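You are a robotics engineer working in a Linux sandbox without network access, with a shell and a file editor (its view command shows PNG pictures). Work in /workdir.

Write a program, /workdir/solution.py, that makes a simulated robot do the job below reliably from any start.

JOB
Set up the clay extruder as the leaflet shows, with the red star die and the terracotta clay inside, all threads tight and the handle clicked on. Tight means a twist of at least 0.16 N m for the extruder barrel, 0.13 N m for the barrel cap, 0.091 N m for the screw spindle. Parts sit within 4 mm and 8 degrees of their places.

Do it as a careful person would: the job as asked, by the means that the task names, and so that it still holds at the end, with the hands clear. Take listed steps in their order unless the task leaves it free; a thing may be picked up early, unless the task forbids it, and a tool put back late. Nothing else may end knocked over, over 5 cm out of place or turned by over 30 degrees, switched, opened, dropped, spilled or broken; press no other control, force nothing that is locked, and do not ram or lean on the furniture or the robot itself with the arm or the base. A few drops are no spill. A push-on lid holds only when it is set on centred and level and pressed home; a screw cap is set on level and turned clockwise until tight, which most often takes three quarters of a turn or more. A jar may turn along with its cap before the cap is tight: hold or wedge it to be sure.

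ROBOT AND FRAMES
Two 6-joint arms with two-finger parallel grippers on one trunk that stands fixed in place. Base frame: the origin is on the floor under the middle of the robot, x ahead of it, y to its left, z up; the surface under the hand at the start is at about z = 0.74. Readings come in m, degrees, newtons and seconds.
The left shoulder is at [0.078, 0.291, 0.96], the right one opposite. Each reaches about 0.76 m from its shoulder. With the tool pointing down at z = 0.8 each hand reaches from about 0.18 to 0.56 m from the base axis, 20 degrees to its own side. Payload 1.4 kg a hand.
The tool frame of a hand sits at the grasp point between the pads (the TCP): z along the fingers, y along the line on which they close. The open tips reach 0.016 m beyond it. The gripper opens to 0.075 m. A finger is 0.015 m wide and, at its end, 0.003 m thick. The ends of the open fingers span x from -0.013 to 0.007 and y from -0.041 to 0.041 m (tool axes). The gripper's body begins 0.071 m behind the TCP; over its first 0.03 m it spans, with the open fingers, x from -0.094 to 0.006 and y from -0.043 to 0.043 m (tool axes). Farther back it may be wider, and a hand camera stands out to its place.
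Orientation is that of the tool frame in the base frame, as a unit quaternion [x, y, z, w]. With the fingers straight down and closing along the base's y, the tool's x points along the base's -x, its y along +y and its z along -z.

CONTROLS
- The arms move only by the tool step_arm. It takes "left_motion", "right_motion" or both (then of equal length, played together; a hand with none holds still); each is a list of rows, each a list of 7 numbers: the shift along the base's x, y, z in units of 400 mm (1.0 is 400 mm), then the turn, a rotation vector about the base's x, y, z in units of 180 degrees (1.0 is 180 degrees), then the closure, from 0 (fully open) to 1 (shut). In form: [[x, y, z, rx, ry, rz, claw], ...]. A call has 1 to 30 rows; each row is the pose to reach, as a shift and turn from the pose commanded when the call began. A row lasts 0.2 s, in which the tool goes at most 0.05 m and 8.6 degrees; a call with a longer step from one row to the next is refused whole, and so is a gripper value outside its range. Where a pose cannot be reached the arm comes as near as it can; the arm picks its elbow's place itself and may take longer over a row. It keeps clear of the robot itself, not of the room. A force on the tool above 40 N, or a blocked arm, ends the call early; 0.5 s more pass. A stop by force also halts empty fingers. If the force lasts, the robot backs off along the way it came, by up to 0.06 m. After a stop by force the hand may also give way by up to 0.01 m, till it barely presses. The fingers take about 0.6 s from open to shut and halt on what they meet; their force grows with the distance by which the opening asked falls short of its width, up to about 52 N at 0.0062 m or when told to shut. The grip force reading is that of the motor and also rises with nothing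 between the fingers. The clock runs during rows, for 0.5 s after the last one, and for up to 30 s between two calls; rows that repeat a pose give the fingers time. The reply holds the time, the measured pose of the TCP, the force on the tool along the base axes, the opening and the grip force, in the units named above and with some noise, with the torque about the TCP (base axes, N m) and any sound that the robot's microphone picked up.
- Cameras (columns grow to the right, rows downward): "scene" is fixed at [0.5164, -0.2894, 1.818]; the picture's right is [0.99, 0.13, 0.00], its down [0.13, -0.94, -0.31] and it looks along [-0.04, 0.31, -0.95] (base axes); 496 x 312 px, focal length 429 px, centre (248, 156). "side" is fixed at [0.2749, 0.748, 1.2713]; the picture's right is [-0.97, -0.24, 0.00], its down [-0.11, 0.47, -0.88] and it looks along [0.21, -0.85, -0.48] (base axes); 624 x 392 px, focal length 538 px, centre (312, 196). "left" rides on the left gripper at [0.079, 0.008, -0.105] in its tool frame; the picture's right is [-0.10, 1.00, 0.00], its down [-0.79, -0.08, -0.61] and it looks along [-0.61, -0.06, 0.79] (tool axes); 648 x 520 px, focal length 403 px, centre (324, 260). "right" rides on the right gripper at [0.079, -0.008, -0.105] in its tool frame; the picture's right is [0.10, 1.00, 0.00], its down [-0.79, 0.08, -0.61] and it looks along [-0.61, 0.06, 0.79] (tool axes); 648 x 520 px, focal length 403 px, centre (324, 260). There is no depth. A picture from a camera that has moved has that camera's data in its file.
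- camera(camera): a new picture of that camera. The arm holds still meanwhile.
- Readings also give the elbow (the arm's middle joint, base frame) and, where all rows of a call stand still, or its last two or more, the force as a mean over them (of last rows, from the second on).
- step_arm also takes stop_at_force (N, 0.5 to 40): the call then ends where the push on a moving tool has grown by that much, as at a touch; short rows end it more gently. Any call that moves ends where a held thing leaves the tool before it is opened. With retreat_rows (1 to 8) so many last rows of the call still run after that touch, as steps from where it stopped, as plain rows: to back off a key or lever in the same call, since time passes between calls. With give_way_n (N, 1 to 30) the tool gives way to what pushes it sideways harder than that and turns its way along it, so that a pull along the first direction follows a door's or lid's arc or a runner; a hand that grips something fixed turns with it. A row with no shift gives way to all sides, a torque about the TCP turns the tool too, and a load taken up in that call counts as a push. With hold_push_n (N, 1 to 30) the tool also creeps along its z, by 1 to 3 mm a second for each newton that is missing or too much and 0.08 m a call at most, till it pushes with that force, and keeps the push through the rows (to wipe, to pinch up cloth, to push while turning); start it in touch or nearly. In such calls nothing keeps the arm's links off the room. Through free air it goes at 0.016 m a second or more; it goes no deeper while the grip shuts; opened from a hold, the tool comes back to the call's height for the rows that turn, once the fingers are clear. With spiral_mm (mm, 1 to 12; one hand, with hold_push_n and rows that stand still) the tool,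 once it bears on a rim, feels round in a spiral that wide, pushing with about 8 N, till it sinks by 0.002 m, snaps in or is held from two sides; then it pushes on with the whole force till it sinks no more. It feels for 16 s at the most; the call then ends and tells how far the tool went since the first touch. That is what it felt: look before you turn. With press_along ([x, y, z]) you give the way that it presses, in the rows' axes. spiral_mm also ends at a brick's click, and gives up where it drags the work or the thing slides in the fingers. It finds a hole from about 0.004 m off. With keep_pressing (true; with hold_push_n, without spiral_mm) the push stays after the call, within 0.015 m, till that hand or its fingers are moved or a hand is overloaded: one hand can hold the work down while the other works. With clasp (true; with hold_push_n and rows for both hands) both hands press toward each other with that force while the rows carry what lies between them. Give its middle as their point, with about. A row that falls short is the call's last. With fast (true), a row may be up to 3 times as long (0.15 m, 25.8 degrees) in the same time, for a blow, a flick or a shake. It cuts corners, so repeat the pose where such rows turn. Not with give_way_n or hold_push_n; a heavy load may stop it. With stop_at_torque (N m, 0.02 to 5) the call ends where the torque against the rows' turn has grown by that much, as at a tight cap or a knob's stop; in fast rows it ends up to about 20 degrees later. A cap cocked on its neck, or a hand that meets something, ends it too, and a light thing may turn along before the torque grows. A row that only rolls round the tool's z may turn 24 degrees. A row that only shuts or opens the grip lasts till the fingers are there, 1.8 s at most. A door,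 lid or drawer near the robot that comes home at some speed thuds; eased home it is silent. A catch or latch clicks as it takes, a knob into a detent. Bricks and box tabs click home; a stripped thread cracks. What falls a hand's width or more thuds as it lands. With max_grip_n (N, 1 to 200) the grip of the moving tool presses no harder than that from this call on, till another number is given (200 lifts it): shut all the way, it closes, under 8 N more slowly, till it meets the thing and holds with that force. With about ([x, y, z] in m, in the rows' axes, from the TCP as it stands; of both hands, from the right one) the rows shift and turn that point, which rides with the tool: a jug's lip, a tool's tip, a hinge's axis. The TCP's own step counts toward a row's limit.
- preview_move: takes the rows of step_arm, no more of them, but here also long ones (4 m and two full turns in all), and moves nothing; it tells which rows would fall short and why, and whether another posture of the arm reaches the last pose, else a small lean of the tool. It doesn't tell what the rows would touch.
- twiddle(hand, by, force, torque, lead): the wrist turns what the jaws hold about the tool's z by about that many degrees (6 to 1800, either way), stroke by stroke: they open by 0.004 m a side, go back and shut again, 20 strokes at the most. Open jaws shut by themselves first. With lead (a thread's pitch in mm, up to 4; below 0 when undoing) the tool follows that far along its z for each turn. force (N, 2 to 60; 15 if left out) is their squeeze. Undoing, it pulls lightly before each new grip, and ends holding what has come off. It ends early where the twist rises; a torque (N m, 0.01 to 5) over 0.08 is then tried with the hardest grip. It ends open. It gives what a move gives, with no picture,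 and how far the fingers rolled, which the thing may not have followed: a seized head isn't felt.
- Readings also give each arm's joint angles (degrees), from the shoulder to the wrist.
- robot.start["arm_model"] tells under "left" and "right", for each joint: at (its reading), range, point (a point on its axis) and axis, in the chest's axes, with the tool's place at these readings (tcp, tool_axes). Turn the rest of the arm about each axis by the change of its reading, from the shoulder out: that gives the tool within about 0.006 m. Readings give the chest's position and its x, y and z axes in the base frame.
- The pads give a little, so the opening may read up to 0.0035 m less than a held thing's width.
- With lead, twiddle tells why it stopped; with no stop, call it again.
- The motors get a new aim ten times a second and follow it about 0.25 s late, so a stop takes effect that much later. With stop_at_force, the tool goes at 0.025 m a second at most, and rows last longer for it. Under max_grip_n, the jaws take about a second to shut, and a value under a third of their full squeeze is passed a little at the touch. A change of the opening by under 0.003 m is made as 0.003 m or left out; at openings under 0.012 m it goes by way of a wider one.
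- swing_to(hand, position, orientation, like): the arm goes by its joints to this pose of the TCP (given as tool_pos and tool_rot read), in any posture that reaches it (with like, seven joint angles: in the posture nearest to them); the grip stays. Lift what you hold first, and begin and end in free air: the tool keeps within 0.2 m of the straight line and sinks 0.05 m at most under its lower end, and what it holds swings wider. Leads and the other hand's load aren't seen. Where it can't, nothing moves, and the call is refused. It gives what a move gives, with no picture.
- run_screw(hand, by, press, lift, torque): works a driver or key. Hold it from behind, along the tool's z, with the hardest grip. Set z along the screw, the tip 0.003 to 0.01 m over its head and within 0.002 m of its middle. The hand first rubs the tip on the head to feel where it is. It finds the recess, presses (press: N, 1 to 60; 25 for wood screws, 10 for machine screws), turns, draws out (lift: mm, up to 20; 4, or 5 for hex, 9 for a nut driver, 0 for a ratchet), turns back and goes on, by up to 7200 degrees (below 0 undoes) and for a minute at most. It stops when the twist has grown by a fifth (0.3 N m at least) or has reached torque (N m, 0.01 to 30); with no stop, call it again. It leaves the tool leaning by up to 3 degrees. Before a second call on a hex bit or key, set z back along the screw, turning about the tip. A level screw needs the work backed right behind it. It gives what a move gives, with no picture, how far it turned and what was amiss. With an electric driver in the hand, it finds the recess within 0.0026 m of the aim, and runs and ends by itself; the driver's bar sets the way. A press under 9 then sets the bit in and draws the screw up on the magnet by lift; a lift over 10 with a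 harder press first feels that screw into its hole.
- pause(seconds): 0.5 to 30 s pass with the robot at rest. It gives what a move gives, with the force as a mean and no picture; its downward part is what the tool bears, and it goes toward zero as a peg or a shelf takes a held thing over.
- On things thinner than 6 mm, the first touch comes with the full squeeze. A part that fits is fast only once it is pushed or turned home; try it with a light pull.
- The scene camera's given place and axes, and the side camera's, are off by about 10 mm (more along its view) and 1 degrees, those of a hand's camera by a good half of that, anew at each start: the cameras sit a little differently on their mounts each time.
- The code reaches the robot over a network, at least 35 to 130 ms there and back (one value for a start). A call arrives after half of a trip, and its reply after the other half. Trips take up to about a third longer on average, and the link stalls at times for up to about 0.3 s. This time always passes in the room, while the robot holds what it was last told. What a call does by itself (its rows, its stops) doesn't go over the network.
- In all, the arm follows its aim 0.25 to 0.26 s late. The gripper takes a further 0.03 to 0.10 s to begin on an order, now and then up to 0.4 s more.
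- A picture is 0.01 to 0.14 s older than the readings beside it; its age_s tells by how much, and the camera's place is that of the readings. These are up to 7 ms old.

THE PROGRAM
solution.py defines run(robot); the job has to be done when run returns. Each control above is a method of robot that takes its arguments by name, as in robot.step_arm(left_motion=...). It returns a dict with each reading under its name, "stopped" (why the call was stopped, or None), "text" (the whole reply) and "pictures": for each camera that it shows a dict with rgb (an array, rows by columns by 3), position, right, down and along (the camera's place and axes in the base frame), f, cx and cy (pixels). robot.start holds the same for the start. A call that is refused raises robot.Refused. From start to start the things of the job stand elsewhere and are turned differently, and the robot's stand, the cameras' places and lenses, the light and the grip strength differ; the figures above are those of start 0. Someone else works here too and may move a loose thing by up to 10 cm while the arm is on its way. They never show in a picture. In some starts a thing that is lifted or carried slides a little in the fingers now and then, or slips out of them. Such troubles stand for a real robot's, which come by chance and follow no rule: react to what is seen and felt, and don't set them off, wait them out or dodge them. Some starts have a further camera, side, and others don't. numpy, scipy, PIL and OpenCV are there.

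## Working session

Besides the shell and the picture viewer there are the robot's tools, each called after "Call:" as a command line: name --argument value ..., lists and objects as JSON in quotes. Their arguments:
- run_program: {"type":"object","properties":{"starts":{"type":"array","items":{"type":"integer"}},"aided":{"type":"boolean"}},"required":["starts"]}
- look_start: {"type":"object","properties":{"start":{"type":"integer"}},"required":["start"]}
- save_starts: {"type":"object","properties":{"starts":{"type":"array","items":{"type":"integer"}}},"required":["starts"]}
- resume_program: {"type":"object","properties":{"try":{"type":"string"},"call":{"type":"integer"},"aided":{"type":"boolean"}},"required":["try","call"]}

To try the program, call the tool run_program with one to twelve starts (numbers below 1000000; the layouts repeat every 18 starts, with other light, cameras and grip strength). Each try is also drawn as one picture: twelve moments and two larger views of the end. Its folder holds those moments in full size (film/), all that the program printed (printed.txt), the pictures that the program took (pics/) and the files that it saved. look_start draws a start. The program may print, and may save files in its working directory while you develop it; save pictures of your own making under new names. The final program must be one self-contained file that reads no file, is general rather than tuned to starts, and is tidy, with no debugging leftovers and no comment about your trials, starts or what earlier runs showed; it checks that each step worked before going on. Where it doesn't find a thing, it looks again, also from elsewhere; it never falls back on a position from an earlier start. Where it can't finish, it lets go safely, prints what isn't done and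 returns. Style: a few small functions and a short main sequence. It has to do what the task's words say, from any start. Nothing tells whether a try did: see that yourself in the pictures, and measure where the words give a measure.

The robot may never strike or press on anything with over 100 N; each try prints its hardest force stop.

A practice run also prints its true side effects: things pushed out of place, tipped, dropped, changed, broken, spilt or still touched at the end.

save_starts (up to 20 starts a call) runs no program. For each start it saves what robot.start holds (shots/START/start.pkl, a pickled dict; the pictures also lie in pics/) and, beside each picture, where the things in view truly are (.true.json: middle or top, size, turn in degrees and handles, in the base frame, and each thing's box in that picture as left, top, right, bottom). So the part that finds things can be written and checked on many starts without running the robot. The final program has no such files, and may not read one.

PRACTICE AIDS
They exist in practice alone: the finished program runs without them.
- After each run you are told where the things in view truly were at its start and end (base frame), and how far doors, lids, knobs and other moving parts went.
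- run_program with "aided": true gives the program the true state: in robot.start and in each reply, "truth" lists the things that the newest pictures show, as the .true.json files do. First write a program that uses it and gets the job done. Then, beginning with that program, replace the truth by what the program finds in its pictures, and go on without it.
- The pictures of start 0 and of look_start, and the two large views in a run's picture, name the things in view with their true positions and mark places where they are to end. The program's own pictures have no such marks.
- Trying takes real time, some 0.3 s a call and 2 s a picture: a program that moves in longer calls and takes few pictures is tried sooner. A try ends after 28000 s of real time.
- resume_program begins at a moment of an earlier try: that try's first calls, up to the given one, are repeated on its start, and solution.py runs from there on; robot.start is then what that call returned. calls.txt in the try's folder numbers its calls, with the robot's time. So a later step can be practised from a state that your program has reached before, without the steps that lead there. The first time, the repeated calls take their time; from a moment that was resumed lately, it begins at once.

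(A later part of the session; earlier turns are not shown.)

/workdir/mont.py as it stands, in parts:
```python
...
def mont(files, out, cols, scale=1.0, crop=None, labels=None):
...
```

```bash
cd /workdir && cat vis0.py t_stand.py t_kin.py t_fing2.py
```

```text
import numpy as np, cv2, math
from scipy.spatial import ConvexHull
from scipy.spatial.transform import Rotation as Rot
from scipy.optimize import least_squares
def pose(R=np.eye(3),p=(0,0,0)):
    T=np.eye(4); T[:3,:3]=R; T[:3,3]=p; return T
def delta(x): return pose(Rot.from_rotvec(x[3:6]).as_matrix(),x[:3])
def tf(T,P): return np.asarray(P)@T[:3,:3].T+T[:3,3]
inv=np.linalg.inv
class Solid:
    def __init__(s,V):
        h=ConvexHull(np.asarray(V,float)/1000); s.V=h.points[h.vertices]; s.E=np.unique(np.round(h.equations,6),axis=0)
    def hides(s,eye,P,grow=0.):
        d=(P-eye)@s.E[:,:3].T; o=-(s.E[:,:3]@eye+s.E[:,3]-grow)
        t=o/np.where(np.abs(d)<1e-12,1e-12,d)
        a=np.where(d<0,t,0).max(1); b=np.where(d>=0,t,9).min(1)
        return (a<b)&(a<1)
def lathe(*prof,n=48):
    a=np.arange(n)*2*np.pi/n
    return Solid([(r*math.cos(t),r*math.sin(t),z) for r,z in prof for t in a])
def box(lo,hi,e=0.):
    lo=np.array(lo,float);hi=np.array(hi,float); V=[]
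    for s in np.ndindex(2,2,2):
        s=np.array(s); c=np.where(s,hi,lo)
        for k in range(3):
            v=c-(2*s-1)*e; v[k]=c[k]; V.append(v)
    return Solid(V)
class View:
    def __init__(s,pic):
        s.rgb=pic['rgb']; s.f=pic['f']; s.c=np.array([pic['cx']-.5,pic['cy']-.5])
        U,_,Vt=np.linalg.svd(np.array([pic['right'],pic['down'],pic['along']]).T)
        s.T=pose(U@Vt,pic['position'])
        lg=np.log(cv2.GaussianBlur(s.rgb.astype(np.float32),(0,0),.7)+12)
        s.lg=lg
        a=lg[...,1]-lg[...,0]; b=lg[...,1]-lg[...,2]
        m=(a>.12)&(b>.05)&(a<.4)&(b<.4)
        s.a0,s.b0=np.median(a[m]),np.median(b[m])
        s.a=a-s.a0; s.b=b-s.b0
        s.off=np.clip(np.hypot(s.a,s.b)/.2,0,1)
        g=cv2.GaussianBlur(s.rgb.astype(np.float32),(0,0),.7)
        s.feat=np.dstack([g.mean(2)/150,a*1.5,b*1.5]).astype(np.float32)
    def proj(s,Q): return Q[...,:2]/Q[...,2:]*s.f+s.c
def outline(view,M,solids,block=(),step=3.):
    """sample points (object frame) and image normals; M object->camera"""
    eye=inv(M)[:3,3]; Ps=[];Ns=[];Is=[]
    for i,S in enumerate(solids):
        Q=tf(M,S.V)
        if Q[:,2].min()<.01: continue
        uv=view.proj(Q); h=cv2.convexHull(uv.astype(np.float32),returnPoints=False)[:,0]
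        h2=np.roll(h,-1); e=uv[h2]-uv[h]; l=np.linalg.norm(e,axis=1); cs=np.r_[0,np.cumsum(l)]
        s=np.arange(step/2,cs[-1],step); k=np.searchsorted(cs,s)-1; t=((s-cs[k])/l[k])[:,None]
        P=S.V[h[k]]*(1-t)+S.V[h2[k]]*t; N=np.c_[e[k,1],-e[k,0]]/l[k,None]
        ok=np.ones(len(P),bool)
        near=P+(eye-P)/np.linalg.norm(eye-P,axis=1,keepdims=True)*.002
        for j,O in enumerate(solids):
            if j!=i: ok&=~O.hides(eye,near,.0004)
        for B,O in block:
            A=inv(B)@M; ok&=~O.hides(tf(A,eye),tf(A,near),.002)
        u=view.proj(tf(M,P)); ok&=(u>4).all(1)&(u<np.array(view.rgb.shape[1::-1])-5).all(1)
        Ps.append(P[ok]);Ns.append(N[ok]);Is.append(np.full(ok.sum(),i))
    return np.vstack(Ps),np.vstack(Ns),np.concatenate(Is)
def samp(im,uv):
    uv=uv.astype(np.float32); return cv2.remap(im,uv[...,0],uv[...,1],cv2.INTER_LINEAR,borderMode=cv2.BORDER_REPLICATE)
def edges(view,uv,N,reach):
    s=np.arange(-2*reach-1,2*reach+1.01,.5); Tn=N[:,::-1]*[1,-1]
    pr=sum(samp(view.feat,uv[:,None]+s[None,:,None]*N[:,None]+k*Tn[:,None]) for k in(-1,0,1))/3
    g=np.linalg.norm(pr[:,2:]-pr[:,:-2],axis=2); s=s[1:-1]
    pk=(g[:,1:-1]>=g[:,:-2])&(g[:,1:-1]>g[:,2:])
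    sc=np.minimum(g[:,1:-1],.1)*pk*np.exp(-.5*(s[1:-1]/reach)**2)
    k=sc.argmax(1)+1; i=np.arange(len(k)); a,b,c=g[i,k-1],g[i,k],g[i,k+1]
    d=s[k]+.25*(a-c)/np.minimum(a-2*b+c,-1e-6)
    return d,np.clip((b-.015)/.05,0,1)*(sc.max(1)>0)
def slide(view,uv,N,r=60):
    im=cv2.GaussianBlur(view.off,(0,0),2); g=np.arange(-r,r+1,2.)
    D=np.stack(np.meshgrid(g,g),-1).reshape(-1,1,2)
    sc=(samp(im,uv+D-3*N)-samp(im,uv+D+3*N)).mean(1)
    return D[sc.argmax(),0],sc.max()
def solve(f,x,sig,scale,its=3,x0=None):
    x=np.array(x,float); x0=np.zeros(len(x)) if x0 is None else x0
    for _ in range(its):
        r=f(x); J=np.array([(f(x+e*sig*1e-3)-r)*1e3 for e in np.eye(len(x))]).T
        w=1/(1+(r/scale)**2); H=J.T@(J*w[:,None])+np.eye(len(x))
        x=x-sig*np.linalg.solve(H,J.T@(r*w)+(x-x0)/sig)
    return x
from vis0 import *; from zoom import zoom; from mont import mont; import pickle,sys
def stand(g):
    h,e,x0,x1,by,bh,bt,nr,ox,ne=g
    return [box((-50,-65,0),(55,65,h),e), box((x0,-by,bt),(x1,by,bh),.5), lathe((nr,bh),(nr,64.3-ne),(nr-ne,64.3)),box((-18,26,h),(27,32,bt)),box((-18,-32,h),(27,-26,bt))]
G0=[14.1,.7,-28.1,30,32.1,50.3,44,16.75,-2.5,.7]
def track(v,M,S,coarse=True,use=3):
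    if coarse:
        P,N,I=outline(v,M,S,step=6); D,sc=slide(v,v.proj(tf(M,P)),N)
        M=delta([0,0,0,-D[1]/v.f,D[0]/v.f,0])@M
    for reach in (6,4,3,2,1.5,1):
        P,N,I=outline(v,M,S); P,N=P[I<use],N[I<use]; uv=v.proj(tf(M,P)); d,w=edges(v,uv,N,reach); q=uv+d[:,None]*N
        f=lambda x: np.r_[((v.proj(tf(M@delta(x),P))-q)*N).sum(1)*w, x*[20,20,20,3,3,3]]
        r=least_squares(f,np.zeros(6),loss='cauchy',f_scale=reach/3,x_scale=[.001]*3+[.01]*3,max_nfev=8); M=M@delta(r.x)
    res=((v.proj(tf(M,P))-q)*N).sum(1)
    return M,res,w,P,q,N,I[I<use]
if __name__=='__main__':
    out=[];ims=[]
    for st in (0,2,9):
        L=pickle.load(open(f'runs/004_start{st}/log.pkl','rb'))
        c={0:(.51,.05),2:(.51,.25),9:(.56,.1)}[st]; W=pose(p=(*c,.74))
        for i,l in enumerate(L[1:]):
            v=View(l['pic']); M,res,w,P,q,N,I=track(v,inv(v.T)@W,stand(G0)); M,res,w,P,q,N,I=track(v,M,stand(G0),False)
            out.append(dict(st=st,i=i+1,cam=l['cam'],M=M,W=W,T=v.T,read=l['read'],w=w,P=P,q=q,N=N,res=res,inl=np.mean((np.abs(res)<1)&(w>.3))))
            if i in(0,1,23): 
                u=v.proj(tf(M,P)); m=u.mean(0); ims.append(zoom(v.rgb,(m[0]-140,m[1]-110,m[0]+140,m[1]+110),2,[(u,(255,0,0)),(q[w>.3],(0,0,255))]))
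        print(st,np.round([o['inl'] for o in out if o['st']==st],2))
    pickle.dump(out,open('stand_fits.pkl','wb')); mont(ims,'v/a.png',3)
from vis0 import *; import pickle
from kin1 import Rx,Ry,Rz,ik
np.set_printoptions(precision=2,suppress=True,linewidth=200)
F=pickle.load(open('stand_fits.pkl','rb'))
def chain(hand,q):
    sg=1 if hand=='left' else -1
    Ts=[pose(Rz(-sg*q[0]),(.06,.3*sg,.96))]
    Ts.append(Ts[-1]@pose(Ry(q[1]),(.02,0,0)))
    Ts.append(Ts[-1]@pose(Ry(q[2]-90),(0,0,.264)))
    Ts.append(Ts[-1]@pose(Ry(q[3]),(.245,0,.06)))
    Ts.append(Ts[-1]@pose(Rz(sg*(q[4]-90)),(.074,0,0)))
    Ts.append(Ts[-1]@pose(Rx(-sg*q[5]),(0,0,0)))
    Ts.append(Ts[-1]@pose(Ry(90),(.1663,0,-.044)))
    return Ts
def axes(hand):
    sg=1 if hand=='left' else -1
    return np.array([[0,0,-sg],[0,1,0],[0,1,0],[0,1,0],[0,0,sg],[-sg,0,0]],float)
def grav(hand,q):
    Ts=chain(hand,q); ax=axes(hand)
    ms=[(1,1.2,(0,0,.13)),(2,1.0,(.13,0,.05)),(3,.45,(.05,0,.03)),(4,.4,(.04,0,0)),(5,.6,(.09,0,-.01))]
    return np.array([sum((Ts[j][:3,:3]@ax[j])@np.cross(tf(Ts[k],c)-Ts[j][:3,3],[0,0,-9.81*m]) for k,m,c in ms if k>=j) for j in range(6)])
def vec(T): return np.r_[T[:3,3]*1e3,np.degrees(Rot.from_matrix(T[:3,:3]).as_rotvec())]
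if __name__=='__main__':
  for st in (0,2,9):
    for h in ('left','right'):
        G=[o for o in F if o['st']==st and o['cam']==h]
        Q=np.array([np.delete(o['read'][h+'_joint angles'],2) for o in G]); 
        dQ=np.sign(np.diff(Q,axis=0,prepend=Q[:1]))
        C=np.mean([inv(chain(h,q)[-1])@o['T'] for q,o in zip(Q,G)],0)
        tau=np.array([grav(h,q) for q in Q])
        ok=[o['inl']>.7 for o in G]
        def res(x,mode):
            out=[]
            for q,t,s,o in zip(Q,tau,dQ,G):
                qq=q+x[:6]
                if mode>=1: qq=qq+x[18:24]*t
                if mode==2: qq=qq+x[24:30]*s
                if mode==3: qq=qq+x[24:30]*np.tanh(t/.1)
                Tc=chain(h,qq)[-1]@C@delta(x[6:12]*[1e-3,1e-3,1e-3,.01745,.01745,.01745])
                W=o['W']@delta(x[12:18]*[1e-3,1e-3,1e-3,.01745,.01745,.01745])
                out.append(vec(inv(o['M'])@inv(Tc)@W))
            return np.array(out)[ok]
        for mode in (0,1,2,3):
            r=least_squares(lambda x: np.r_[(res(x,mode)*[3,3,3,5,5,5]).ravel(),x[:6]/2,x[6:9]/5,x[9:12]/.6,x[12:18]*10,x[18:]/3],np.zeros(30),loss='soft_l1')
            print(st,h,mode,'rms',res(r.x,mode).std(0),'dq',r.x[:6],'cam',r.x[6:12], 'k',r.x[18:24] if mode else '', r.x[24:30] if mode>1 else '')
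from vis0 import *; from zoom import zoom; from mont import mont; import pickle,sys
np.set_printoptions(precision=2,suppress=True,linewidth=200)
names='xa2,xa0,y1,xb0,y0,t0,z1,t1,t2,ztip'.split(',')
def poly(g,n=(20,6,3,10,14)):
    xa2,xa0,y1,xb0,y0,t0,z1,t1,t2,zt=g
    V=np.array([(xa2,1.5,-20),(xa0,y1,zt),(xb0,y0,zt),(xb0,y0+t0,zt),(6,t1,z1),(6,t2,-25)])+[0,37.5,0]
    P=[];T=[]
    for s in(1,-1):
        W=V*[1,s,1]/1e3
        for a,b,k in zip(W,W[1:],n):
            t=np.linspace(.2,.8,k) if k<10 else np.linspace(.08,.92,k)
            P+=list(a+(b-a)*t[:,None]); T+=[(b-a)*s]*k
    return np.array(P),np.array(T)
g=np.array([-36,-5,0,5,0,2.4,0,6,17,16.])
V=[];Cs=[]
for st in range(18):
    s=pickle.load(open(f'shots/{st}/start.pkl','rb'))
    for h in('left','right'):
        v=View(s['pictures'][h]); V.append(v); Cs.append(inv(pose(Rot.from_quat(s[h+'_tool_rot']).as_matrix(),s[h+'_tool_pos']))@v.T)
Cs=[np.mean(Cs[i%2::2],0) for i in range(36)]
for C in Cs: U,_,Vt=np.linalg.svd(C[:3,:3]); C[:3,:3]=U@Vt
sig=np.array([.005]*3+[.007]*3)
def pn(v,M,P,T):
    uv=v.proj(tf(M,P)); e=v.proj(tf(M,P+T*.01))-uv; return uv,np.c_[e[:,1],-e[:,0]]/np.linalg.norm(e,axis=1)[:,None]
def fit(v,C,g,sig):
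    P,T=poly(g); best=(-9,)
    for dz in np.arange(-15,16,3)*1e-3:
        D,sc=slide(v,*pn(v,inv(C@delta([0,0,dz,0,0,0])),P,T),44)
        if sc>best[0]: best=(sc,np.array([-D[0]/v.f*.135,-D[1]/v.f*.135,dz,0,0,0]))
    x=best[1]
    for reach in (6,4,3,2,1.5,1):
        uv,N=pn(v,inv(C@delta(x)),P,T); d,w=edges(v,uv,N,reach); q=uv+d[:,None]*N
        x=solve(lambda x: ((v.proj(tf(inv(C@delta(x)),P))-q)*N).sum(1)*w,x,sig,reach/2)
    return x,N,q,w,best[0]
for it in range(6):
    sg=sig*([1,1,1,.01,.01,1] if it<4 else 1)
    D=[fit(v,C,g,sg) for v,C in zip(V,Cs)]
    def resid(g,v,C,d,x): return np.r_[((v.proj(tf(inv(C@delta(x)),poly(g)[0]))-d[2])*d[1]).sum(1)*d[3],x/sg]
    H=np.eye(len(g))*.05; b=np.zeros(len(g)); allr=[]
    for v,C,d in zip(V,Cs,D):
        x=d[0]; r=resid(g,v,C,d,x); W=1/np.sqrt(1+r**2); W[-6:]=1; allr.append(r[:-6][d[3]>.5])
        Jg=np.array([(resid(g+.05*e,v,C,d,x)-r)/.05 for e in np.eye(len(g))]).T*W[:,None]
        Jx=np.array([(resid(g,v,C,d,x+1e-6*e)-r)/1e-6 for e in np.eye(6)]).T*W[:,None]
        A=Jg-Jx@np.linalg.pinv(Jx)@Jg; H+=A.T@A; b+=A.T@(r*W)
    g=g-np.linalg.solve(H,b)
    X=np.array([d[0] for d in D])*[1e3,1e3,1e3,57.3,57.3,57.3]
    print(dict(zip(names,np.round(g,2).tolist())),np.median(np.abs(np.concatenate(allr))).round(3),np.mean([(d[3]>.5).mean() for d in D]).round(2),X.mean(0),X.std(0),np.min([d[4] for d in D]))
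print(X[[0,1,4,5,18,19]])
```

```bash
cd /workdir && cat zoom.py mont.py && ls runs runs/003_start0/pics | head -80 && cat shots/0/pics/000_scene.true.json | head -c 3500
```

```text
import numpy as np, cv2, pickle
from PIL import Image
def zoom(rgb, box, k, pts=None, flip=True, grid=False, lines=None):
    x0,y0,x1,y1=[int(v) for v in box]
    pad=200; im=cv2.copyMakeBorder(np.ascontiguousarray(rgb),pad,pad,pad,pad,cv2.BORDER_CONSTANT)
    im=cv2.resize(im[y0+pad:y1+pad,x0+pad:x1+pad],None,fx=k,fy=k,interpolation=cv2.INTER_CUBIC)
    for P,col in (pts or []):
        for u,v in P:
            if np.isfinite(u) and np.isfinite(v) and abs(u)<5000 and abs(v)<5000:
                cv2.circle(im,(int(round((u-x0+.5)*k-.5)),int(round((v-y0+.5)*k-.5))),1,col,-1)
    if flip: im=np.ascontiguousarray(im[::-1,::-1])
    if grid:
        H,W=im.shape[:2]
        for u in range((x0//20+1)*20,x1,20):
            X=int((u-x0+.5)*k); X=W-1-X if flip else X
            cv2.line(im,(X,0),(X,8),(255,255,0)); cv2.putText(im,str(u),(X-10,20),0,0.35,(255,255,0))
        for v in range((y0//20+1)*20,y1,20):
            Y=int((v-y0+.5)*k); Y=H-1-Y if flip else Y
            cv2.line(im,(0,Y),(8,Y),(255,255,0)); cv2.putText(im,str(v),(10,Y+4),0,0.35,(255,255,0))
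    return im
import sys, numpy as np
from PIL import Image, ImageDraw
def mont(files, out, cols, scale=1.0, crop=None, labels=None):
    ims=[Image.open(f).convert('RGB') if isinstance(f,str) else Image.fromarray(f) for f in files]
    if crop: ims=[i.crop(crop) for i in ims]
    ims=[i.resize((int(i.width*scale),int(i.height*scale)),Image.LANCZOS) for i in ims]
    w=max(i.width for i in ims);h=max(i.height for i in ims)
    rows=(len(ims)+cols-1)//cols
    M=Image.new('RGB',(w*cols,h*rows))
    d=ImageDraw.Draw(M)
    for k,i in enumerate(ims):
        M.paste(i,((k%cols)*w,(k//cols)*h))
        lab = labels[k] if labels else (files[k][-30:] if isinstance(files[k],str) else str(k))
        d.text(((k%cols)*w+3,(k//cols)*h+3),lab,fill=(255,255,0))
    M.save(out)
runs:
002_start0
003_start0
004_start0
004_start2
004_start9
005_start9
006_start9

runs/003_start0/pics:
000_left.json
000_left.png
000_right.json
000_right.png
000_scene.json
000_scene.png
000_side.json
000_side.png
002_left.json
002_left.png
004_left.json
004_left.png
006_left.json
006_left.png
009_left.json
009_left.png
011_left.json
011_left.png
013_left.json
013_left.png
018_left.json
018_left.png
022_left.json
022_left.png
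027_left.json
027_left.png
032_left.json
032_left.png
036_left.json
036_left.png
041_left.json
041_left.png
045_left.json
045_left.png
051_right.json
051_right.png
056_right.json
056_right.png
{"time_s": 0.0, "things": [{"name": "star die", "centre": [0.417, 0.231, 0.746], "size": [0.026, 0.025, 0.013], "yaw": 12.0, "tilt": 0, "foot_top_z": [0.74, 0.753], "box": [224, 92, 234, 102]}, {"name": "terracotta clay roll", "centre": [0.62, 0.171, 0.765], "size": [0.02, 0.02, 0.05], "yaw": -174.0, "tilt": 0, "foot_top_z": [0.74, 0.79], "box": [296, 116, 306, 130]}, {"name": "brass piston", "centre": [0.517, -0.14, 0.751], "size": [0.022, 0.021, 0.022], "yaw": -46.0, "tilt": 0, "foot_top_z": [0.74, 0.762], "box": [245, 230, 254, 240]}, {"name": "extruder barrel", "centre": [0.594, 0.253, 0.759], "size": [0.043, 0.043, 0.095], "yaw": -176.0, "tilt": 95, "foot_top_z": [0.733, 0.785], "box": [276, 87, 311, 103]}, {"name": "barrel cap", "centre": [0.617, -0.208, 0.751], "size": [0.039, 0.039, 0.022], "yaw": -57.0, "tilt": 0, "foot_top_z": [0.74, 0.762], "box": [279, 260, 295, 277]}, {"name": "screw spindle", "centre": [0.43, -0.179, 0.753], "size": [0.027, 0.027, 0.079], "yaw": -119.0, "tilt": 90, "foot_top_z": [0.74, 0.767], "box": [202, 233, 223, 261]}, {"name": "tee handle", "centre": [0.375, 0.129, 0.752], "size": [0.084, 0.023, 0.024], "yaw": 101.0, "tilt": 0, "foot_top_z": [0.74, 0.764], "box": [203, 113, 213, 143]}, {"name": "square die", "centre": [0.475, 0.23, 0.746], "size": [0.026, 0.025, 0.013], "yaw": -70.0, "tilt": 0, "foot_top_z": [0.74, 0.753], "box": [245, 95, 254, 105]}, {"name": "stamper channel", "centre": [0.48, -0.541, 0.762], "size": [0.154, 0.033, 0.044], "yaw": -86.0, "tilt": 0, "foot_top_z": [0.74, 0.784]}, {"name": "strap die", "centre": [0.475, 0.29, 0.746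], "size": [0.026, 0.025, 0.013], "yaw": -70.0, "tilt": 0, "foot_top_z": [0.74, 0.753], "box": [247, 76, 257, 86]}, {"name": "extruder stand", "centre": [0.512, 0.05, 0.773], "size": [0.13, 0.105, 0.066], "yaw": -90.0, "tilt": 0, "foot_top_z": [0.74, 0.806], "box": [233, 137, 278, 189]}, {"name": "letter e block", "centre": [0.555, -0.51, 0.754], "size": [0.02, 0.024, 0.028], "yaw": -90.0, "tilt": 0, "foot_top_z": [0.74, 0.769]}, {"name": "letter a block", "centre": [0.555, -0.57, 0.754], "size": [0.02, 0.024, 0.028], "yaw": 86.0, "tilt": 0, "foot_top_z": [0.74, 0.768]}, {"name": "spindle block", "centre": [0.55, -0.075, 0.755], "size": [0.05, 0.05, 0.03], "yaw": -90.0, "tilt": 0, "foot_top_z": [0.74, 0.77], "box": [254, 199, 276, 223]}, {"name": "stamper cradle", "centre": [0.495, -0.75, 0.755], "size": [0.164, 0.072, 0.03], "yaw": -90.0, "tilt": 0, "foot_top_z": [0.74, 0.77]}]}
```

View /workdir/start0/pics/000_scene.png

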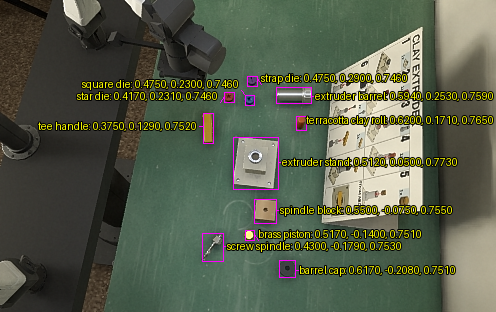

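```bash
cd /workdir && python3 -c "
import pickle,numpy as np
from mont import mont
L=pickle.load(open('runs/003_start0/log.pkl','rb'))
print([l['tag'] for l in L])
mont([np.ascontiguousarray(l['pic']['rgb'][::-1,::-1]) for l in L],'v/a.png',4,0.7,labels=[l['tag'] for l in L])
"; cat solution.py | tail -40
```

```text
    Ts.append(Ts[-1]@pose(Ry(q[2]-90),(0,0,.264)))
    Ts.append(Ts[-1]@pose(Ry(q[3]),(.245,0,.06)))
    Ts.append(Ts[-1]@pose(Rz(sg*(q[4]-90)),(.074,0,0)))
    Ts.append(Ts[-1]@pose(Rx(-sg*q[5]),(0,0,0)))
    Ts.append(Ts[-1]@pose(Ry(90),(.1663,0,-.044)))
    return Ts
def run(robot):
    try: run2(robot)
    finally: dump()
def run2(robot):
    L=Arm(robot,'left'); Rr=Arm(robot,'right')
    def jmove(A,qs,**k):
        T0=chain(A.h,A.qc)[-1]; rows=[]
        for q in qs:
            T=chain(A.h,q)[-1]; rows.append([*((T[:3,3]-T0[:3,3])/.4),*(Rot.from_matrix(T[:3,:3]@T0[:3,:3].T).as_rotvec()/math.pi),A.claw])
        A.rows([[float(x) for x in r] for r in rows],**k); A.qc=qs[-1].copy(); rec(A)
    def rec(A,tag='j'):
        LOG.append(dict(tag=tag,h=A.h,qc=A.qc.copy(),read={k:v for k,v in A.last.items() if k not in('pictures','truth','text')}))
    def swing(A,p,R):
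        A.last=robot.swing_to(hand=A.h,position=[float(x) for x in p],orientation=[float(x) for x in Rot.from_matrix(R).as_quat()]); A.qc=ik(A.h,p,R)[0]; rec(A,'swing')
    for p,R in (([0.5,0.1,0.92],tool(-25,40)),([0.35,0.2,0.82],tool(10,0))):
        swing(L,p,R); pass
        L.last=robot.pause(seconds=3); rec(L,'pause')
        sg=np.array([1,-1,1,1,-1,1.])
        jmove(L,[L.qc+sg*f for f in (1,2,3,3)])
        L.last=robot.pause(seconds=3); rec(L,'pause')
        for s in (-1,1):
            for i in range(14): jmove(L,[L.qc+s*sg*.25])
        for i in range(6): jmove(L,[L.qc+sg*.06])
        L.last=robot.pause(seconds=10); rec(L,'pause')
        for sp in (.3,1,3):
            for s in (-1,1):
                n=int(round(6/sp)); jmove(L,[L.qc+s*sg*sp*i for i in range(1,n+1)])
                L.last=robot.pause(seconds=1); rec(L,'pause')
    swing(L,[0.42,0.1,0.88],tool(0,0))
    for yaw,pitch,dist,claw in ((90,45,0.22,0),(90,45,.22,1),(20,30,.25,0),(75,55,.4,.6)):
        p,R=view([0.43,0.1,0.91],yaw,pitch,dist,6)
        if dist<.3: p=p-R[:,2]*0.02
        print(margin('right',p,R)); Rr.go(p,R); print(Rr.pos()-p, Rr.last['text'][:80]); L.shift([0,0,0],claw=claw,hold=2); L.snap('finger','right'); L.snap('finger','left')
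    dump()Traceback (most recent call last):
  File "<string>", line 4, in <module>
    L=pickle.load(open('runs/003_start0/log.pkl','rb'))
                  ~~~~^^^^^^^^^^^^^^^^^^^^^^^^^^^^^^^^
FileNotFoundError: [Errno 2] No such file or directory: 'runs/003_start0/log.pkl'
```

View /workdir/v/a.png

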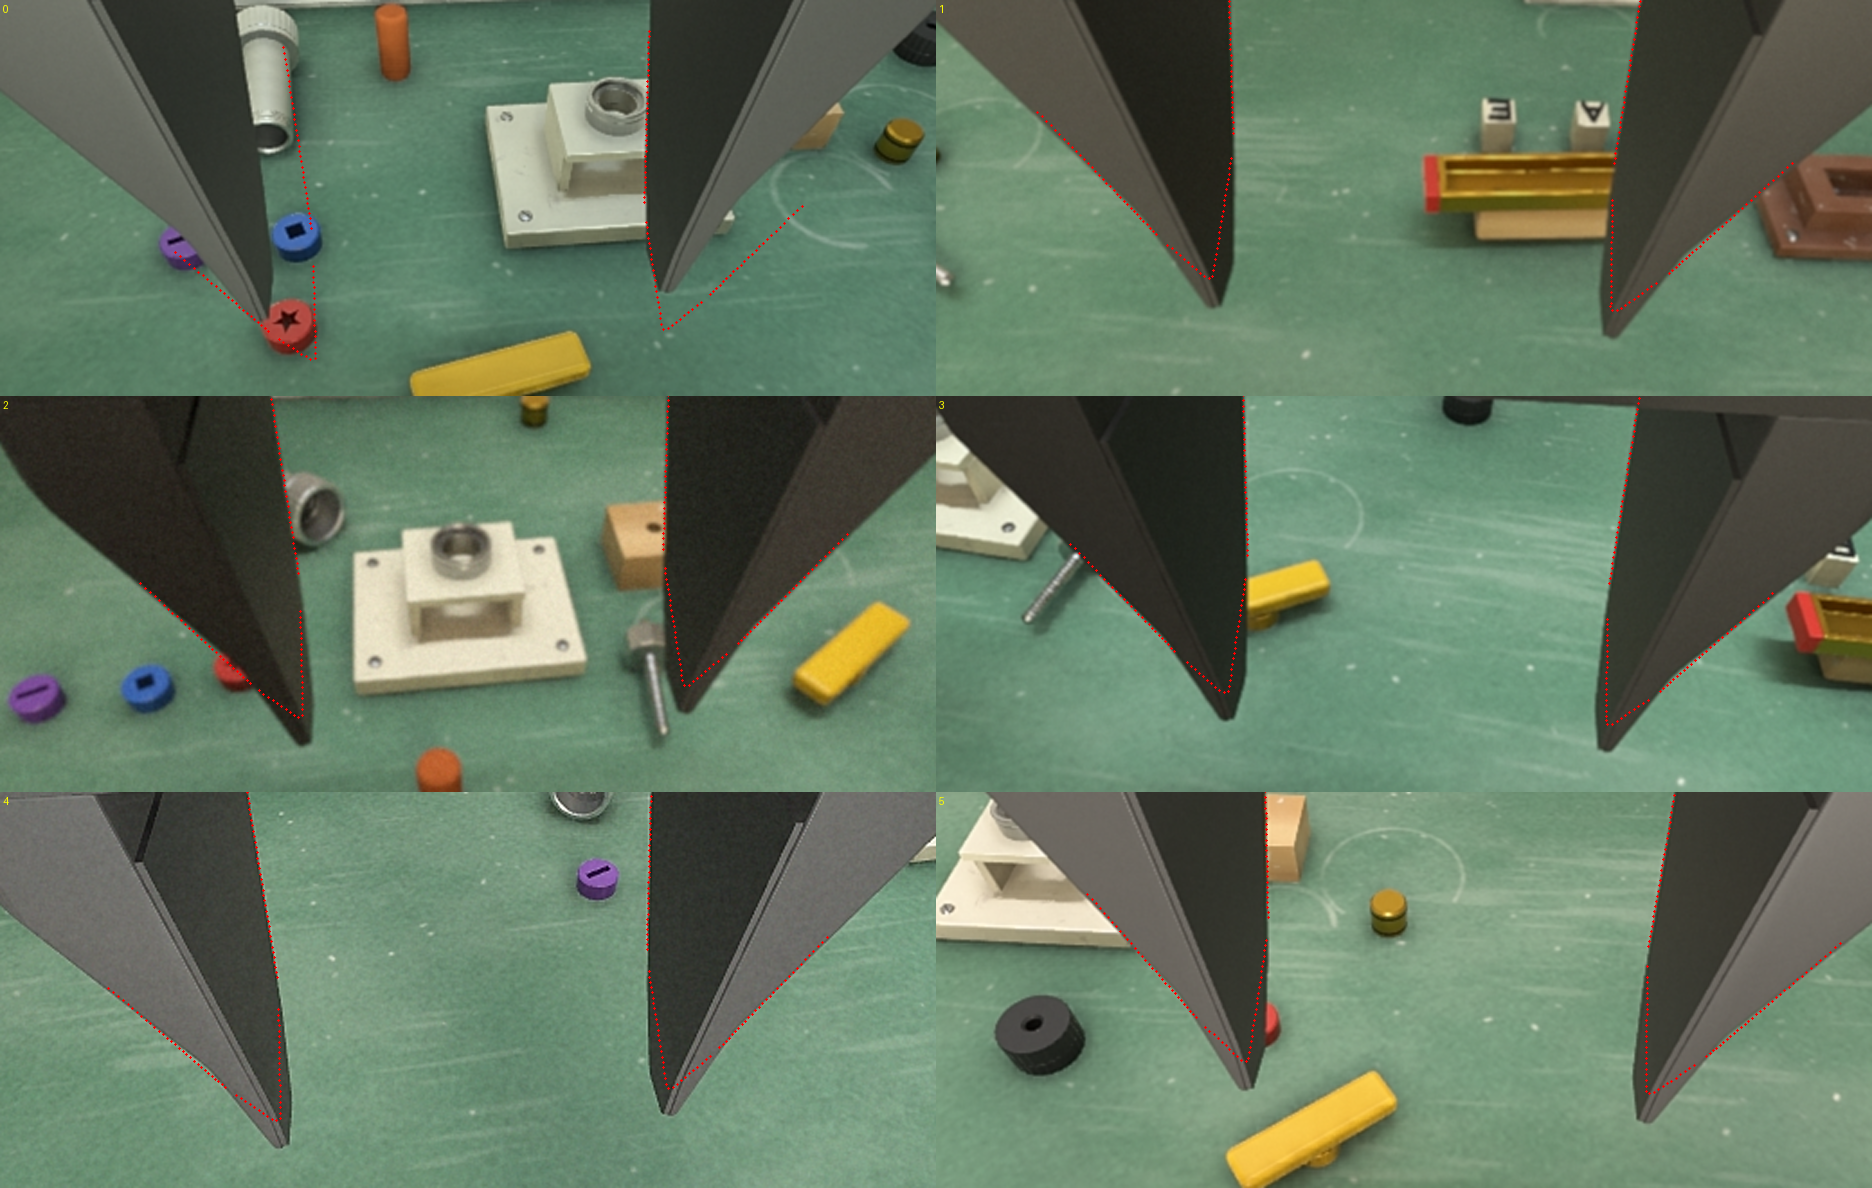

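```bash
cd /workdir && python3 -c "
import glob,numpy as np
from PIL import Image
from mont import mont
F=sorted(f for f in glob.glob('runs/003_start0/pics/*.png') if '000_' not in f)
mont([np.ascontiguousarray(np.array(Image.open(f).convert('RGB'))[::-1,::-1]) for f in F],'v/a.png',4,0.7,labels=[f[-14:] for f in F])
"
```

```text
(no output)
```

View /workdir/v/a.png

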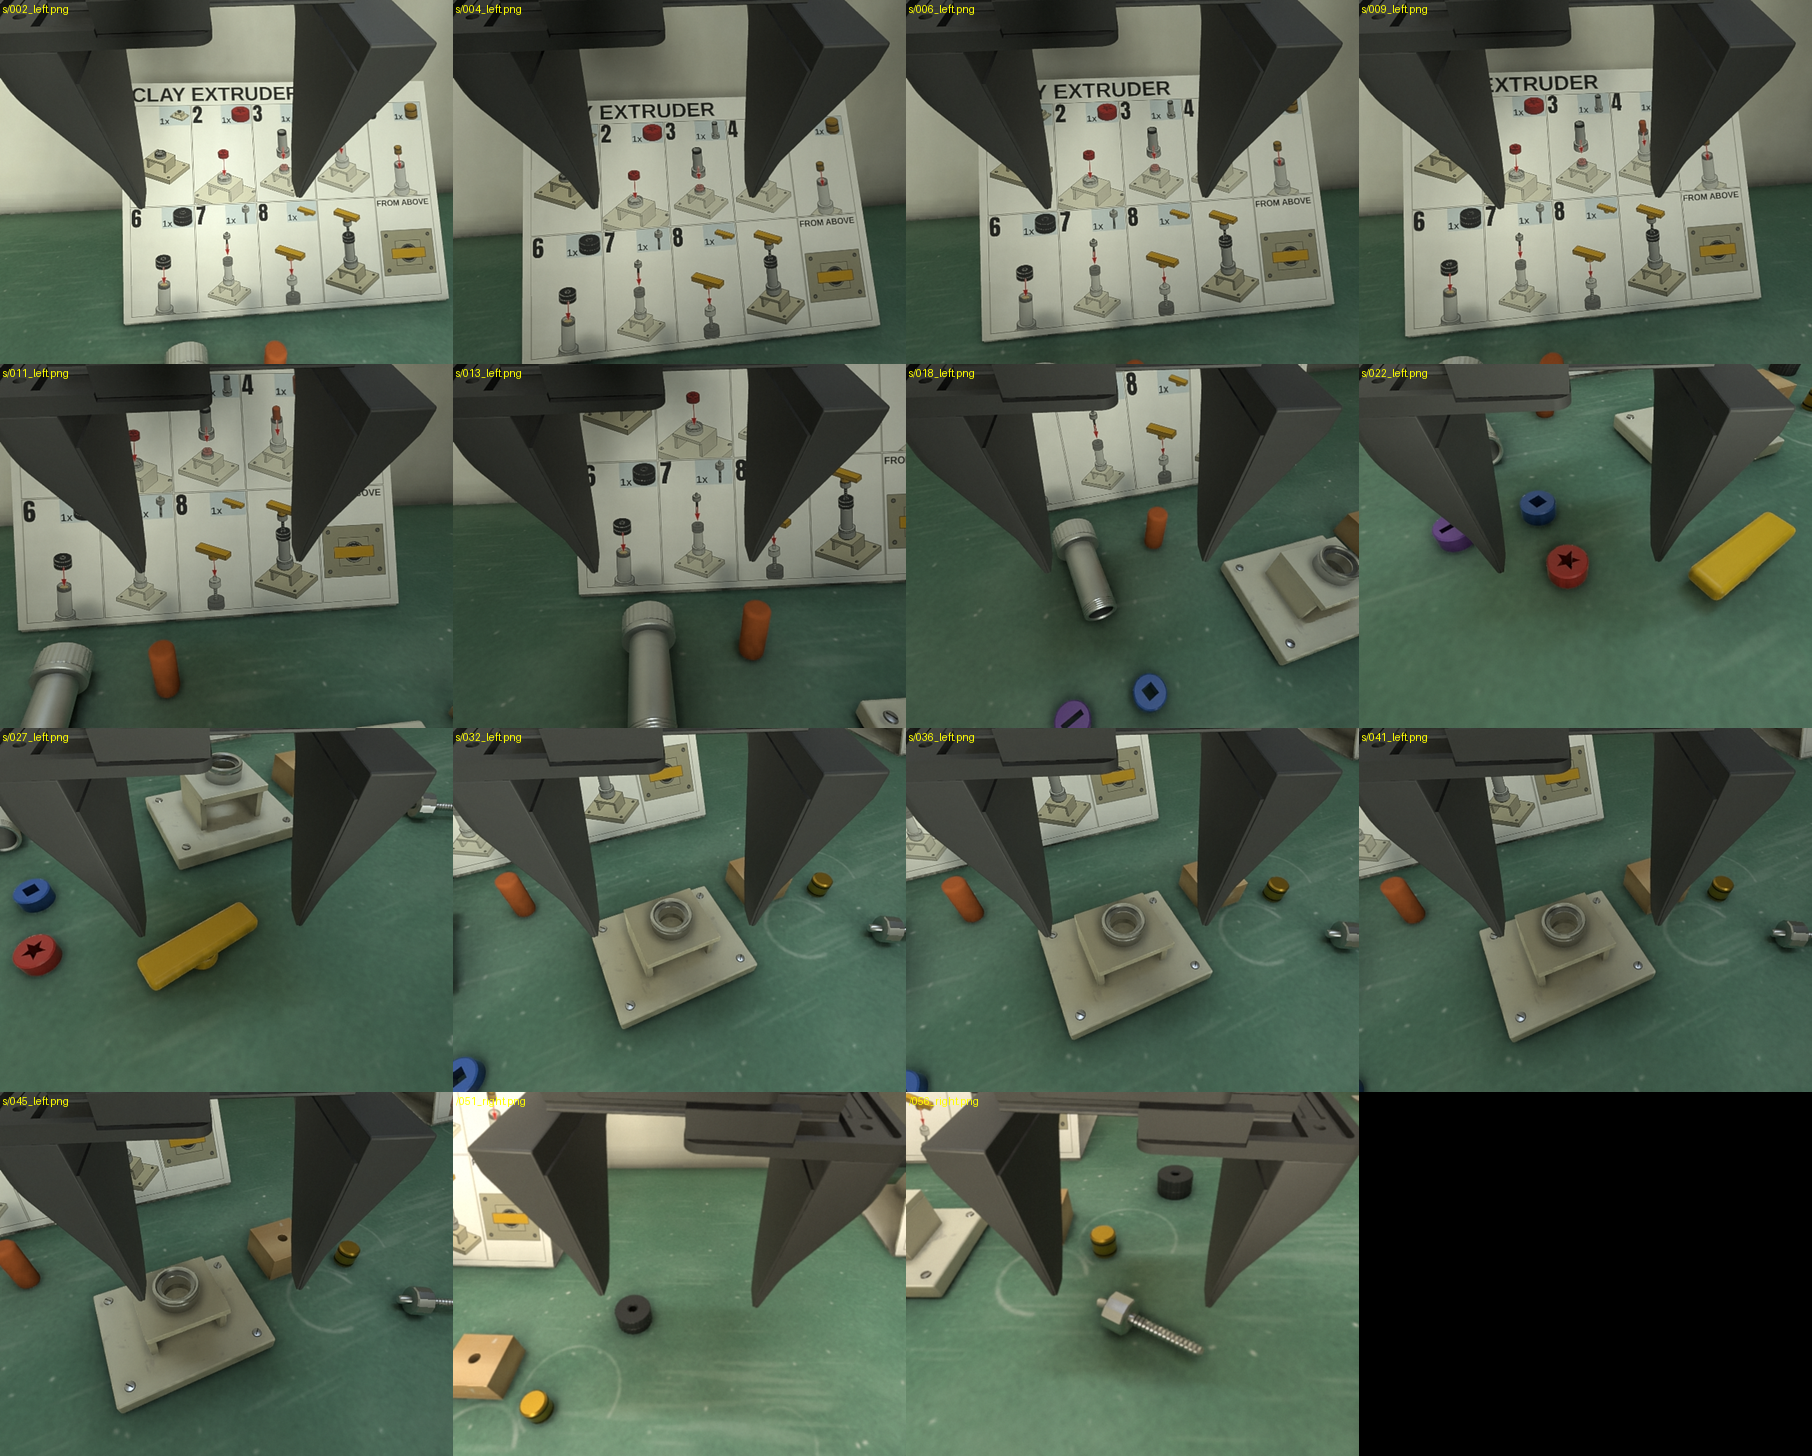

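```bash
cd /workdir && python3 -c "
import pickle,numpy as np
np.set_printoptions(precision=2,suppress=True,linewidth=200)
L=[l for l in pickle.load(open('runs/006_start9/log.pkl','rb')) if 'qc' in l]
q0=None
for l in L[:54]:
    q=np.delete(l['read']['left_joint angles'],2)
    if q0 is None: q0=q
    print(l['tag'][:3],l['read']['t'],q-q0,l['qc']-q,l['read']['left_force'])
print(L[0]['read'])
"
```

```text
swi 1.5 [0. 0. 0. 0. 0. 0.] [-0.66  1.13 -1.06 -2.46  0.08  1.6 ] [-8.7, 2.5, -0.2]
pau 5.0 [-0.3  0.  -0.2 -1.   0.   1. ] [-0.36  1.13 -0.86 -1.46  0.08  0.6 ] [-8.1, 3.8, -0.7]
j 6.3 [ 2.1 -0.2  1.3 -0.7 -2.1  4.1] [ 0.24 -1.67  0.64  1.24 -0.82  0.5 ] [8.4, -4.2, -0.1]
pau 9.9 [ 2.1 -0.3  1.4 -0.7 -2.1  4.2] [ 0.24 -1.57  0.54  1.24 -0.82  0.4 ] [8.5, -4.3, -0.7]
j 10.6 [ 2.  -0.3  1.4 -0.7 -2.1  4.2] [ 0.09 -1.32  0.29  0.99 -0.57  0.15] [7.0, -2.8, -0.1]
j 11.4 [ 1.9 -0.3  1.4 -0.7 -2.1  4.1] [-0.06 -1.07  0.04  0.74 -0.32 -0.  ] [4.2, -2.6, -1.8]
j 12.1 [ 1.8 -0.3  1.4 -0.7 -2.   4.1] [-0.21 -0.82 -0.21  0.49 -0.17 -0.25] [2.8, -1.8, -1.5]
j 12.9 [ 1.7 -0.3  1.4 -0.7 -2.   4.1] [-0.36 -0.57 -0.46  0.24  0.08 -0.5 ] [-1.5, -0.8, -2.5]
j 13.6 [ 1.3 -0.2  1.4 -0.7 -2.   3.7] [-0.21 -0.42 -0.71 -0.01  0.33 -0.35] [-3.4, 1.6, -2.9]
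j 14.4 [ 1.1 -0.2  1.4 -0.8 -1.9  3.6] [-0.26 -0.17 -0.96 -0.16  0.48 -0.5 ] [-0.6, -0.6, -1.5]
j 15.1 [ 0.9 -0.2  1.4 -0.8 -1.9  3.6] [-0.31  0.08 -1.21 -0.41  0.73 -0.75] [-5.3, 1.5, -2.4]
j 15.9 [ 0.9 -0.2  1.3 -0.8 -1.7  3.4] [-0.56  0.33 -1.36 -0.66  0.78 -0.8 ] [-6.1, 1.7, -2.2]
j 16.6 [ 0.5 -0.2  0.6 -0.8 -1.7  3.1] [-0.41  0.58 -0.91 -0.91  1.03 -0.75] [-6.6, 1.6, -1.3]
j 17.4 [ 0.3 -0.2  0.5 -0.9 -1.4  2.6] [-0.46  0.83 -1.06 -1.06  0.98 -0.5 ] [-7.4, 3.1, -2.1]
j 18.1 [-0.1 -0.1  0.4 -1.2 -1.1  2.5] [-0.31  0.98 -1.21 -1.01  0.93 -0.65] [-6.5, 2.2, -1.5]
j 18.9 [-0.2 -0.1  0.1 -1.3 -0.7  2.2] [-0.46  1.23 -1.16 -1.16  0.78 -0.6 ] [-8.7, 2.1, -1.7]
j 19.6 [-0.6  0.3 -0.5 -1.3 -0.6  1.9] [-0.31  1.08 -0.81 -1.41  0.93 -0.55] [-8.9, 3.3, -0.6]
j 20.4 [-0.7  0.4 -0.6 -1.7 -0.3  1.6] [-0.46  1.23 -0.96 -1.26  0.88 -0.5 ] [-7.6, 2.4, 0.0]
j 21.2 [-0.7  0.3 -0.6 -2.  -0.2  1.6] [-0.21  1.08 -0.71 -0.71  0.53 -0.25] [-4.0, 1.6, 0.4]
j 21.9 [-0.6  0.3 -0.6 -2.  -0.2  1.6] [-0.06  0.83 -0.46 -0.46  0.28 -0.  ] [-2.7, 1.9, -0.3]
j 22.7 [-0.5  0.3 -0.6 -2.  -0.3  1.6] [ 0.09  0.58 -0.21 -0.21  0.13  0.25] [-2.3, 1.3, 0.4]
j 23.4 [-0.4  0.3 -0.6 -2.  -0.4  1.7] [ 0.24  0.33  0.04  0.04 -0.02  0.4 ] [-0.5, 0.9, 0.4]
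j 24.1 [-0.4  0.3 -0.6 -1.9 -0.4  1.9] [ 0.49  0.08  0.29  0.19 -0.27  0.45] [3.2, -1.2, 1.5]
j 24.9 [ 0.   0.3 -0.6 -1.9 -0.4  2. ] [ 0.34 -0.17  0.54  0.44 -0.52  0.6 ] [2.5, -1.0, 0.8]
j 25.6 [ 0.1  0.3 -0.5 -1.9 -0.5  2. ] [ 0.49 -0.42  0.69  0.69 -0.67  0.85] [5.7, -1.5, 1.7]
j 26.4 [ 0.5  0.2 -0.3 -1.9 -0.5  2.3] [ 0.34 -0.57  0.74  0.94 -0.92  0.8 ] [5.9, -2.4, 1.2]
j 27.1 [ 0.7  0.2  0.4 -1.9 -0.7  2.6] [ 0.39 -0.82  0.29  1.19 -0.97  0.75] [5.6, -2.4, 0.2]
j 27.9 [ 0.8  0.2  0.4 -1.7 -1.   2.9] [ 0.54 -1.07  0.54  1.24 -0.92  0.7 ] [6.3, -3.3, -0.4]
j 28.7 [ 1.2  0.2  0.6 -1.6 -1.2  3.3] [ 0.39 -1.32  0.59  1.39 -0.97  0.55] [8.1, -2.7, -0.6]
j 29.6 [ 1.6  0.1  0.9 -1.4 -1.4  3.7] [ 0.24 -1.47  0.54  1.44 -1.02  0.4 ] [7.8, -3.6, -0.9]
j 30.4 [ 1.7  0.1  0.9 -0.7 -1.7  3.9] [ 0.39 -1.72  0.79  0.99 -0.97  0.45] [7.1, -2.1, -0.2]
j 31.2 [ 1.9 -0.2  1.3 -0.7 -2.4  4. ] [ 0.44 -1.67  0.64  1.24 -0.52  0.6 ] [7.6, -2.1, -0.6]
j 32.0 [ 2.  -0.2  1.3 -0.6 -2.3  4.1] [ 0.4  -1.73  0.7   1.2  -0.68  0.56] [8.1, -2.3, -0.6]
j 32.7 [ 2.1 -0.4  1.6 -0.6 -2.3  4.2] [ 0.36 -1.59  0.46  1.26 -0.74  0.52] [8.7, -2.8, 0.8]
j 33.5 [ 2.1 -0.4  1.6 -0.1 -2.4  4.2] [ 0.42 -1.65  0.52  0.82 -0.7   0.58] [4.5, -1.7, -1.6]
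j 34.2 [ 2.3 -0.4  1.6  0.  -2.4  4.2] [ 0.28 -1.71  0.58  0.78 -0.76  0.64] [4.9, -2.3, -1.0]
j 35.0 [ 2.4 -0.5  1.6  0.  -2.3  4.3] [ 0.24 -1.67  0.64  0.84 -0.92  0.6 ] [6.3, -2.2, -1.2]
j 35.7 [ 2.4 -0.5  1.6  0.  -2.4  4.3] [ 0.3  -1.73  0.7   0.9  -0.88  0.66] [6.2, -1.8, -0.9]
pau 46.3 [ 2.5 -0.6  1.7  0.1 -2.6  4.3] [ 0.2  -1.63  0.6   0.8  -0.68  0.66] [5.0, -3.1, -1.5]
j 50.8 [-2.9  2.5 -2.8 -3.5  1.7 -0.4] [-0.4   1.27 -0.9  -1.6   1.02 -0.64] [-8.4, 2.7, -1.9]
pau 52.4 [-2.9  2.6 -2.8 -3.5  1.7 -0.6] [-0.4   1.17 -0.9  -1.6   1.02 -0.44] [-8.9, 2.8, -0.5]
j 57.0 [ 2.5 -0.5  1.3 -0.1 -2.4  4.2] [ 0.2  -1.73  1.    1.   -0.88  0.76] [8.4, -4.3, -0.3]
pau 58.5 [ 2.5 -0.5  1.4 -0.1 -2.4  4.3] [ 0.2  -1.73  0.9   1.   -0.88  0.66] [8.1, -2.6, -0.4]
j 60.4 [-3.   2.2 -1.9 -4.   1.7 -0.2] [-0.3   1.57 -1.8  -1.1   1.02 -0.84] [-9.2, 2.8, -0.5]
pau 61.9 [-3.   2.4 -2.2 -4.   1.8 -0.5] [-0.3   1.37 -1.5  -1.1   0.92 -0.54] [-9.2, 3.6, -1.4]
j 63.6 [ 2.5 -1.1  2.  -0.5 -2.3  4.2] [ 0.2  -1.13  0.3   1.4  -0.98  0.76] [7.8, -3.1, -0.8]
pau 65.2 [ 2.5 -1.1  2.1 -0.4 -2.4  4.4] [ 0.2  -1.13  0.2   1.3  -0.88  0.56] [6.7, -3.1, -0.7]
j 66.3 [-2.9  2.  -2.2 -3.5  1.7  0.4] [-0.4   1.77 -1.5  -1.6   1.02 -1.44] [-7.0, 3.3, -1.1]
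pau 67.8 [-3.   2.1 -2.3 -3.7  2.1 -0.2] [-0.3   1.67 -1.4  -1.4   0.62 -0.84] [-7.7, 2.3, -1.8]
j 68.8 [ 2.7 -0.6  1.3 -0.1 -2.3  3.8] [ 0.   -1.63  1.    1.   -0.98  1.16] [7.0, -4.2, -0.6]
pau 70.3 [ 2.8 -0.8  1.5 -0.1 -2.6  4.4] [-0.1  -1.43  0.8   1.   -0.68  0.56] [7.4, -3.6, 0.4]
swi 71.2 [-9.8  4.  12.1 18.5  0.  24.2] [0.29 0.4  0.12 2.48 0.5  3.39] [-0.2, 1.0, 0.2]
pau 74.8 [-9.8  4.  12.2 20.4  0.  26.9] [0.29 0.4  0.02 0.58 0.5  0.69] [-0.9, 1.2, -0.1]
j 76.1 [-6.9  2.9 14.4 23.2 -1.7 29.8] [ 0.39 -1.5   0.82  0.78 -0.8   0.79] [7.1, -0.7, -0.9]
{'stopped': None, 't': 1.5, 'left_tool_pos': [0.4855, 0.1016, 0.9174], 'left_tool_rot': [0.223, 0.92, -0.068, 0.315], 'left_force': [-8.7, 2.5, -0.2], 'left_moment': [0.12, 0.08, -0.05], 'left_finger_gap': 0.0751, 'left_gripper_force': 0.1, 'left_joint angles': [25.0, 21.3, 0.0, 98.9, 22.2, 89.5, -2.1], 'left_elbow': [0.1652, 0.2511, 1.2059], 'right_tool_pos': [0.3021, -0.1405, 0.9629], 'right_tool_rot': [-0.005, 1.0, 0.006, -0.003], 'right_force': [0.7, 0.2, -0.8], 'right_moment': [-0.01, 0.02, 0.01], 'right_finger_gap': 0.0751, 'right_gripper_force': 0.1, 'right_joint angles': [28.8, 12.2, 0.0, 94.9, 72.8, 89.3, 28.3], 'right_elbow': [0.126, -0.263, 1.218], 'chest position': [-0.0, 0.0001, 0.9599], 'chest axes': [[1.0, -0.0001, 0.0], [0.0001, 1.0, 0.0], [0.0, 0.0, 1.0]]}
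```

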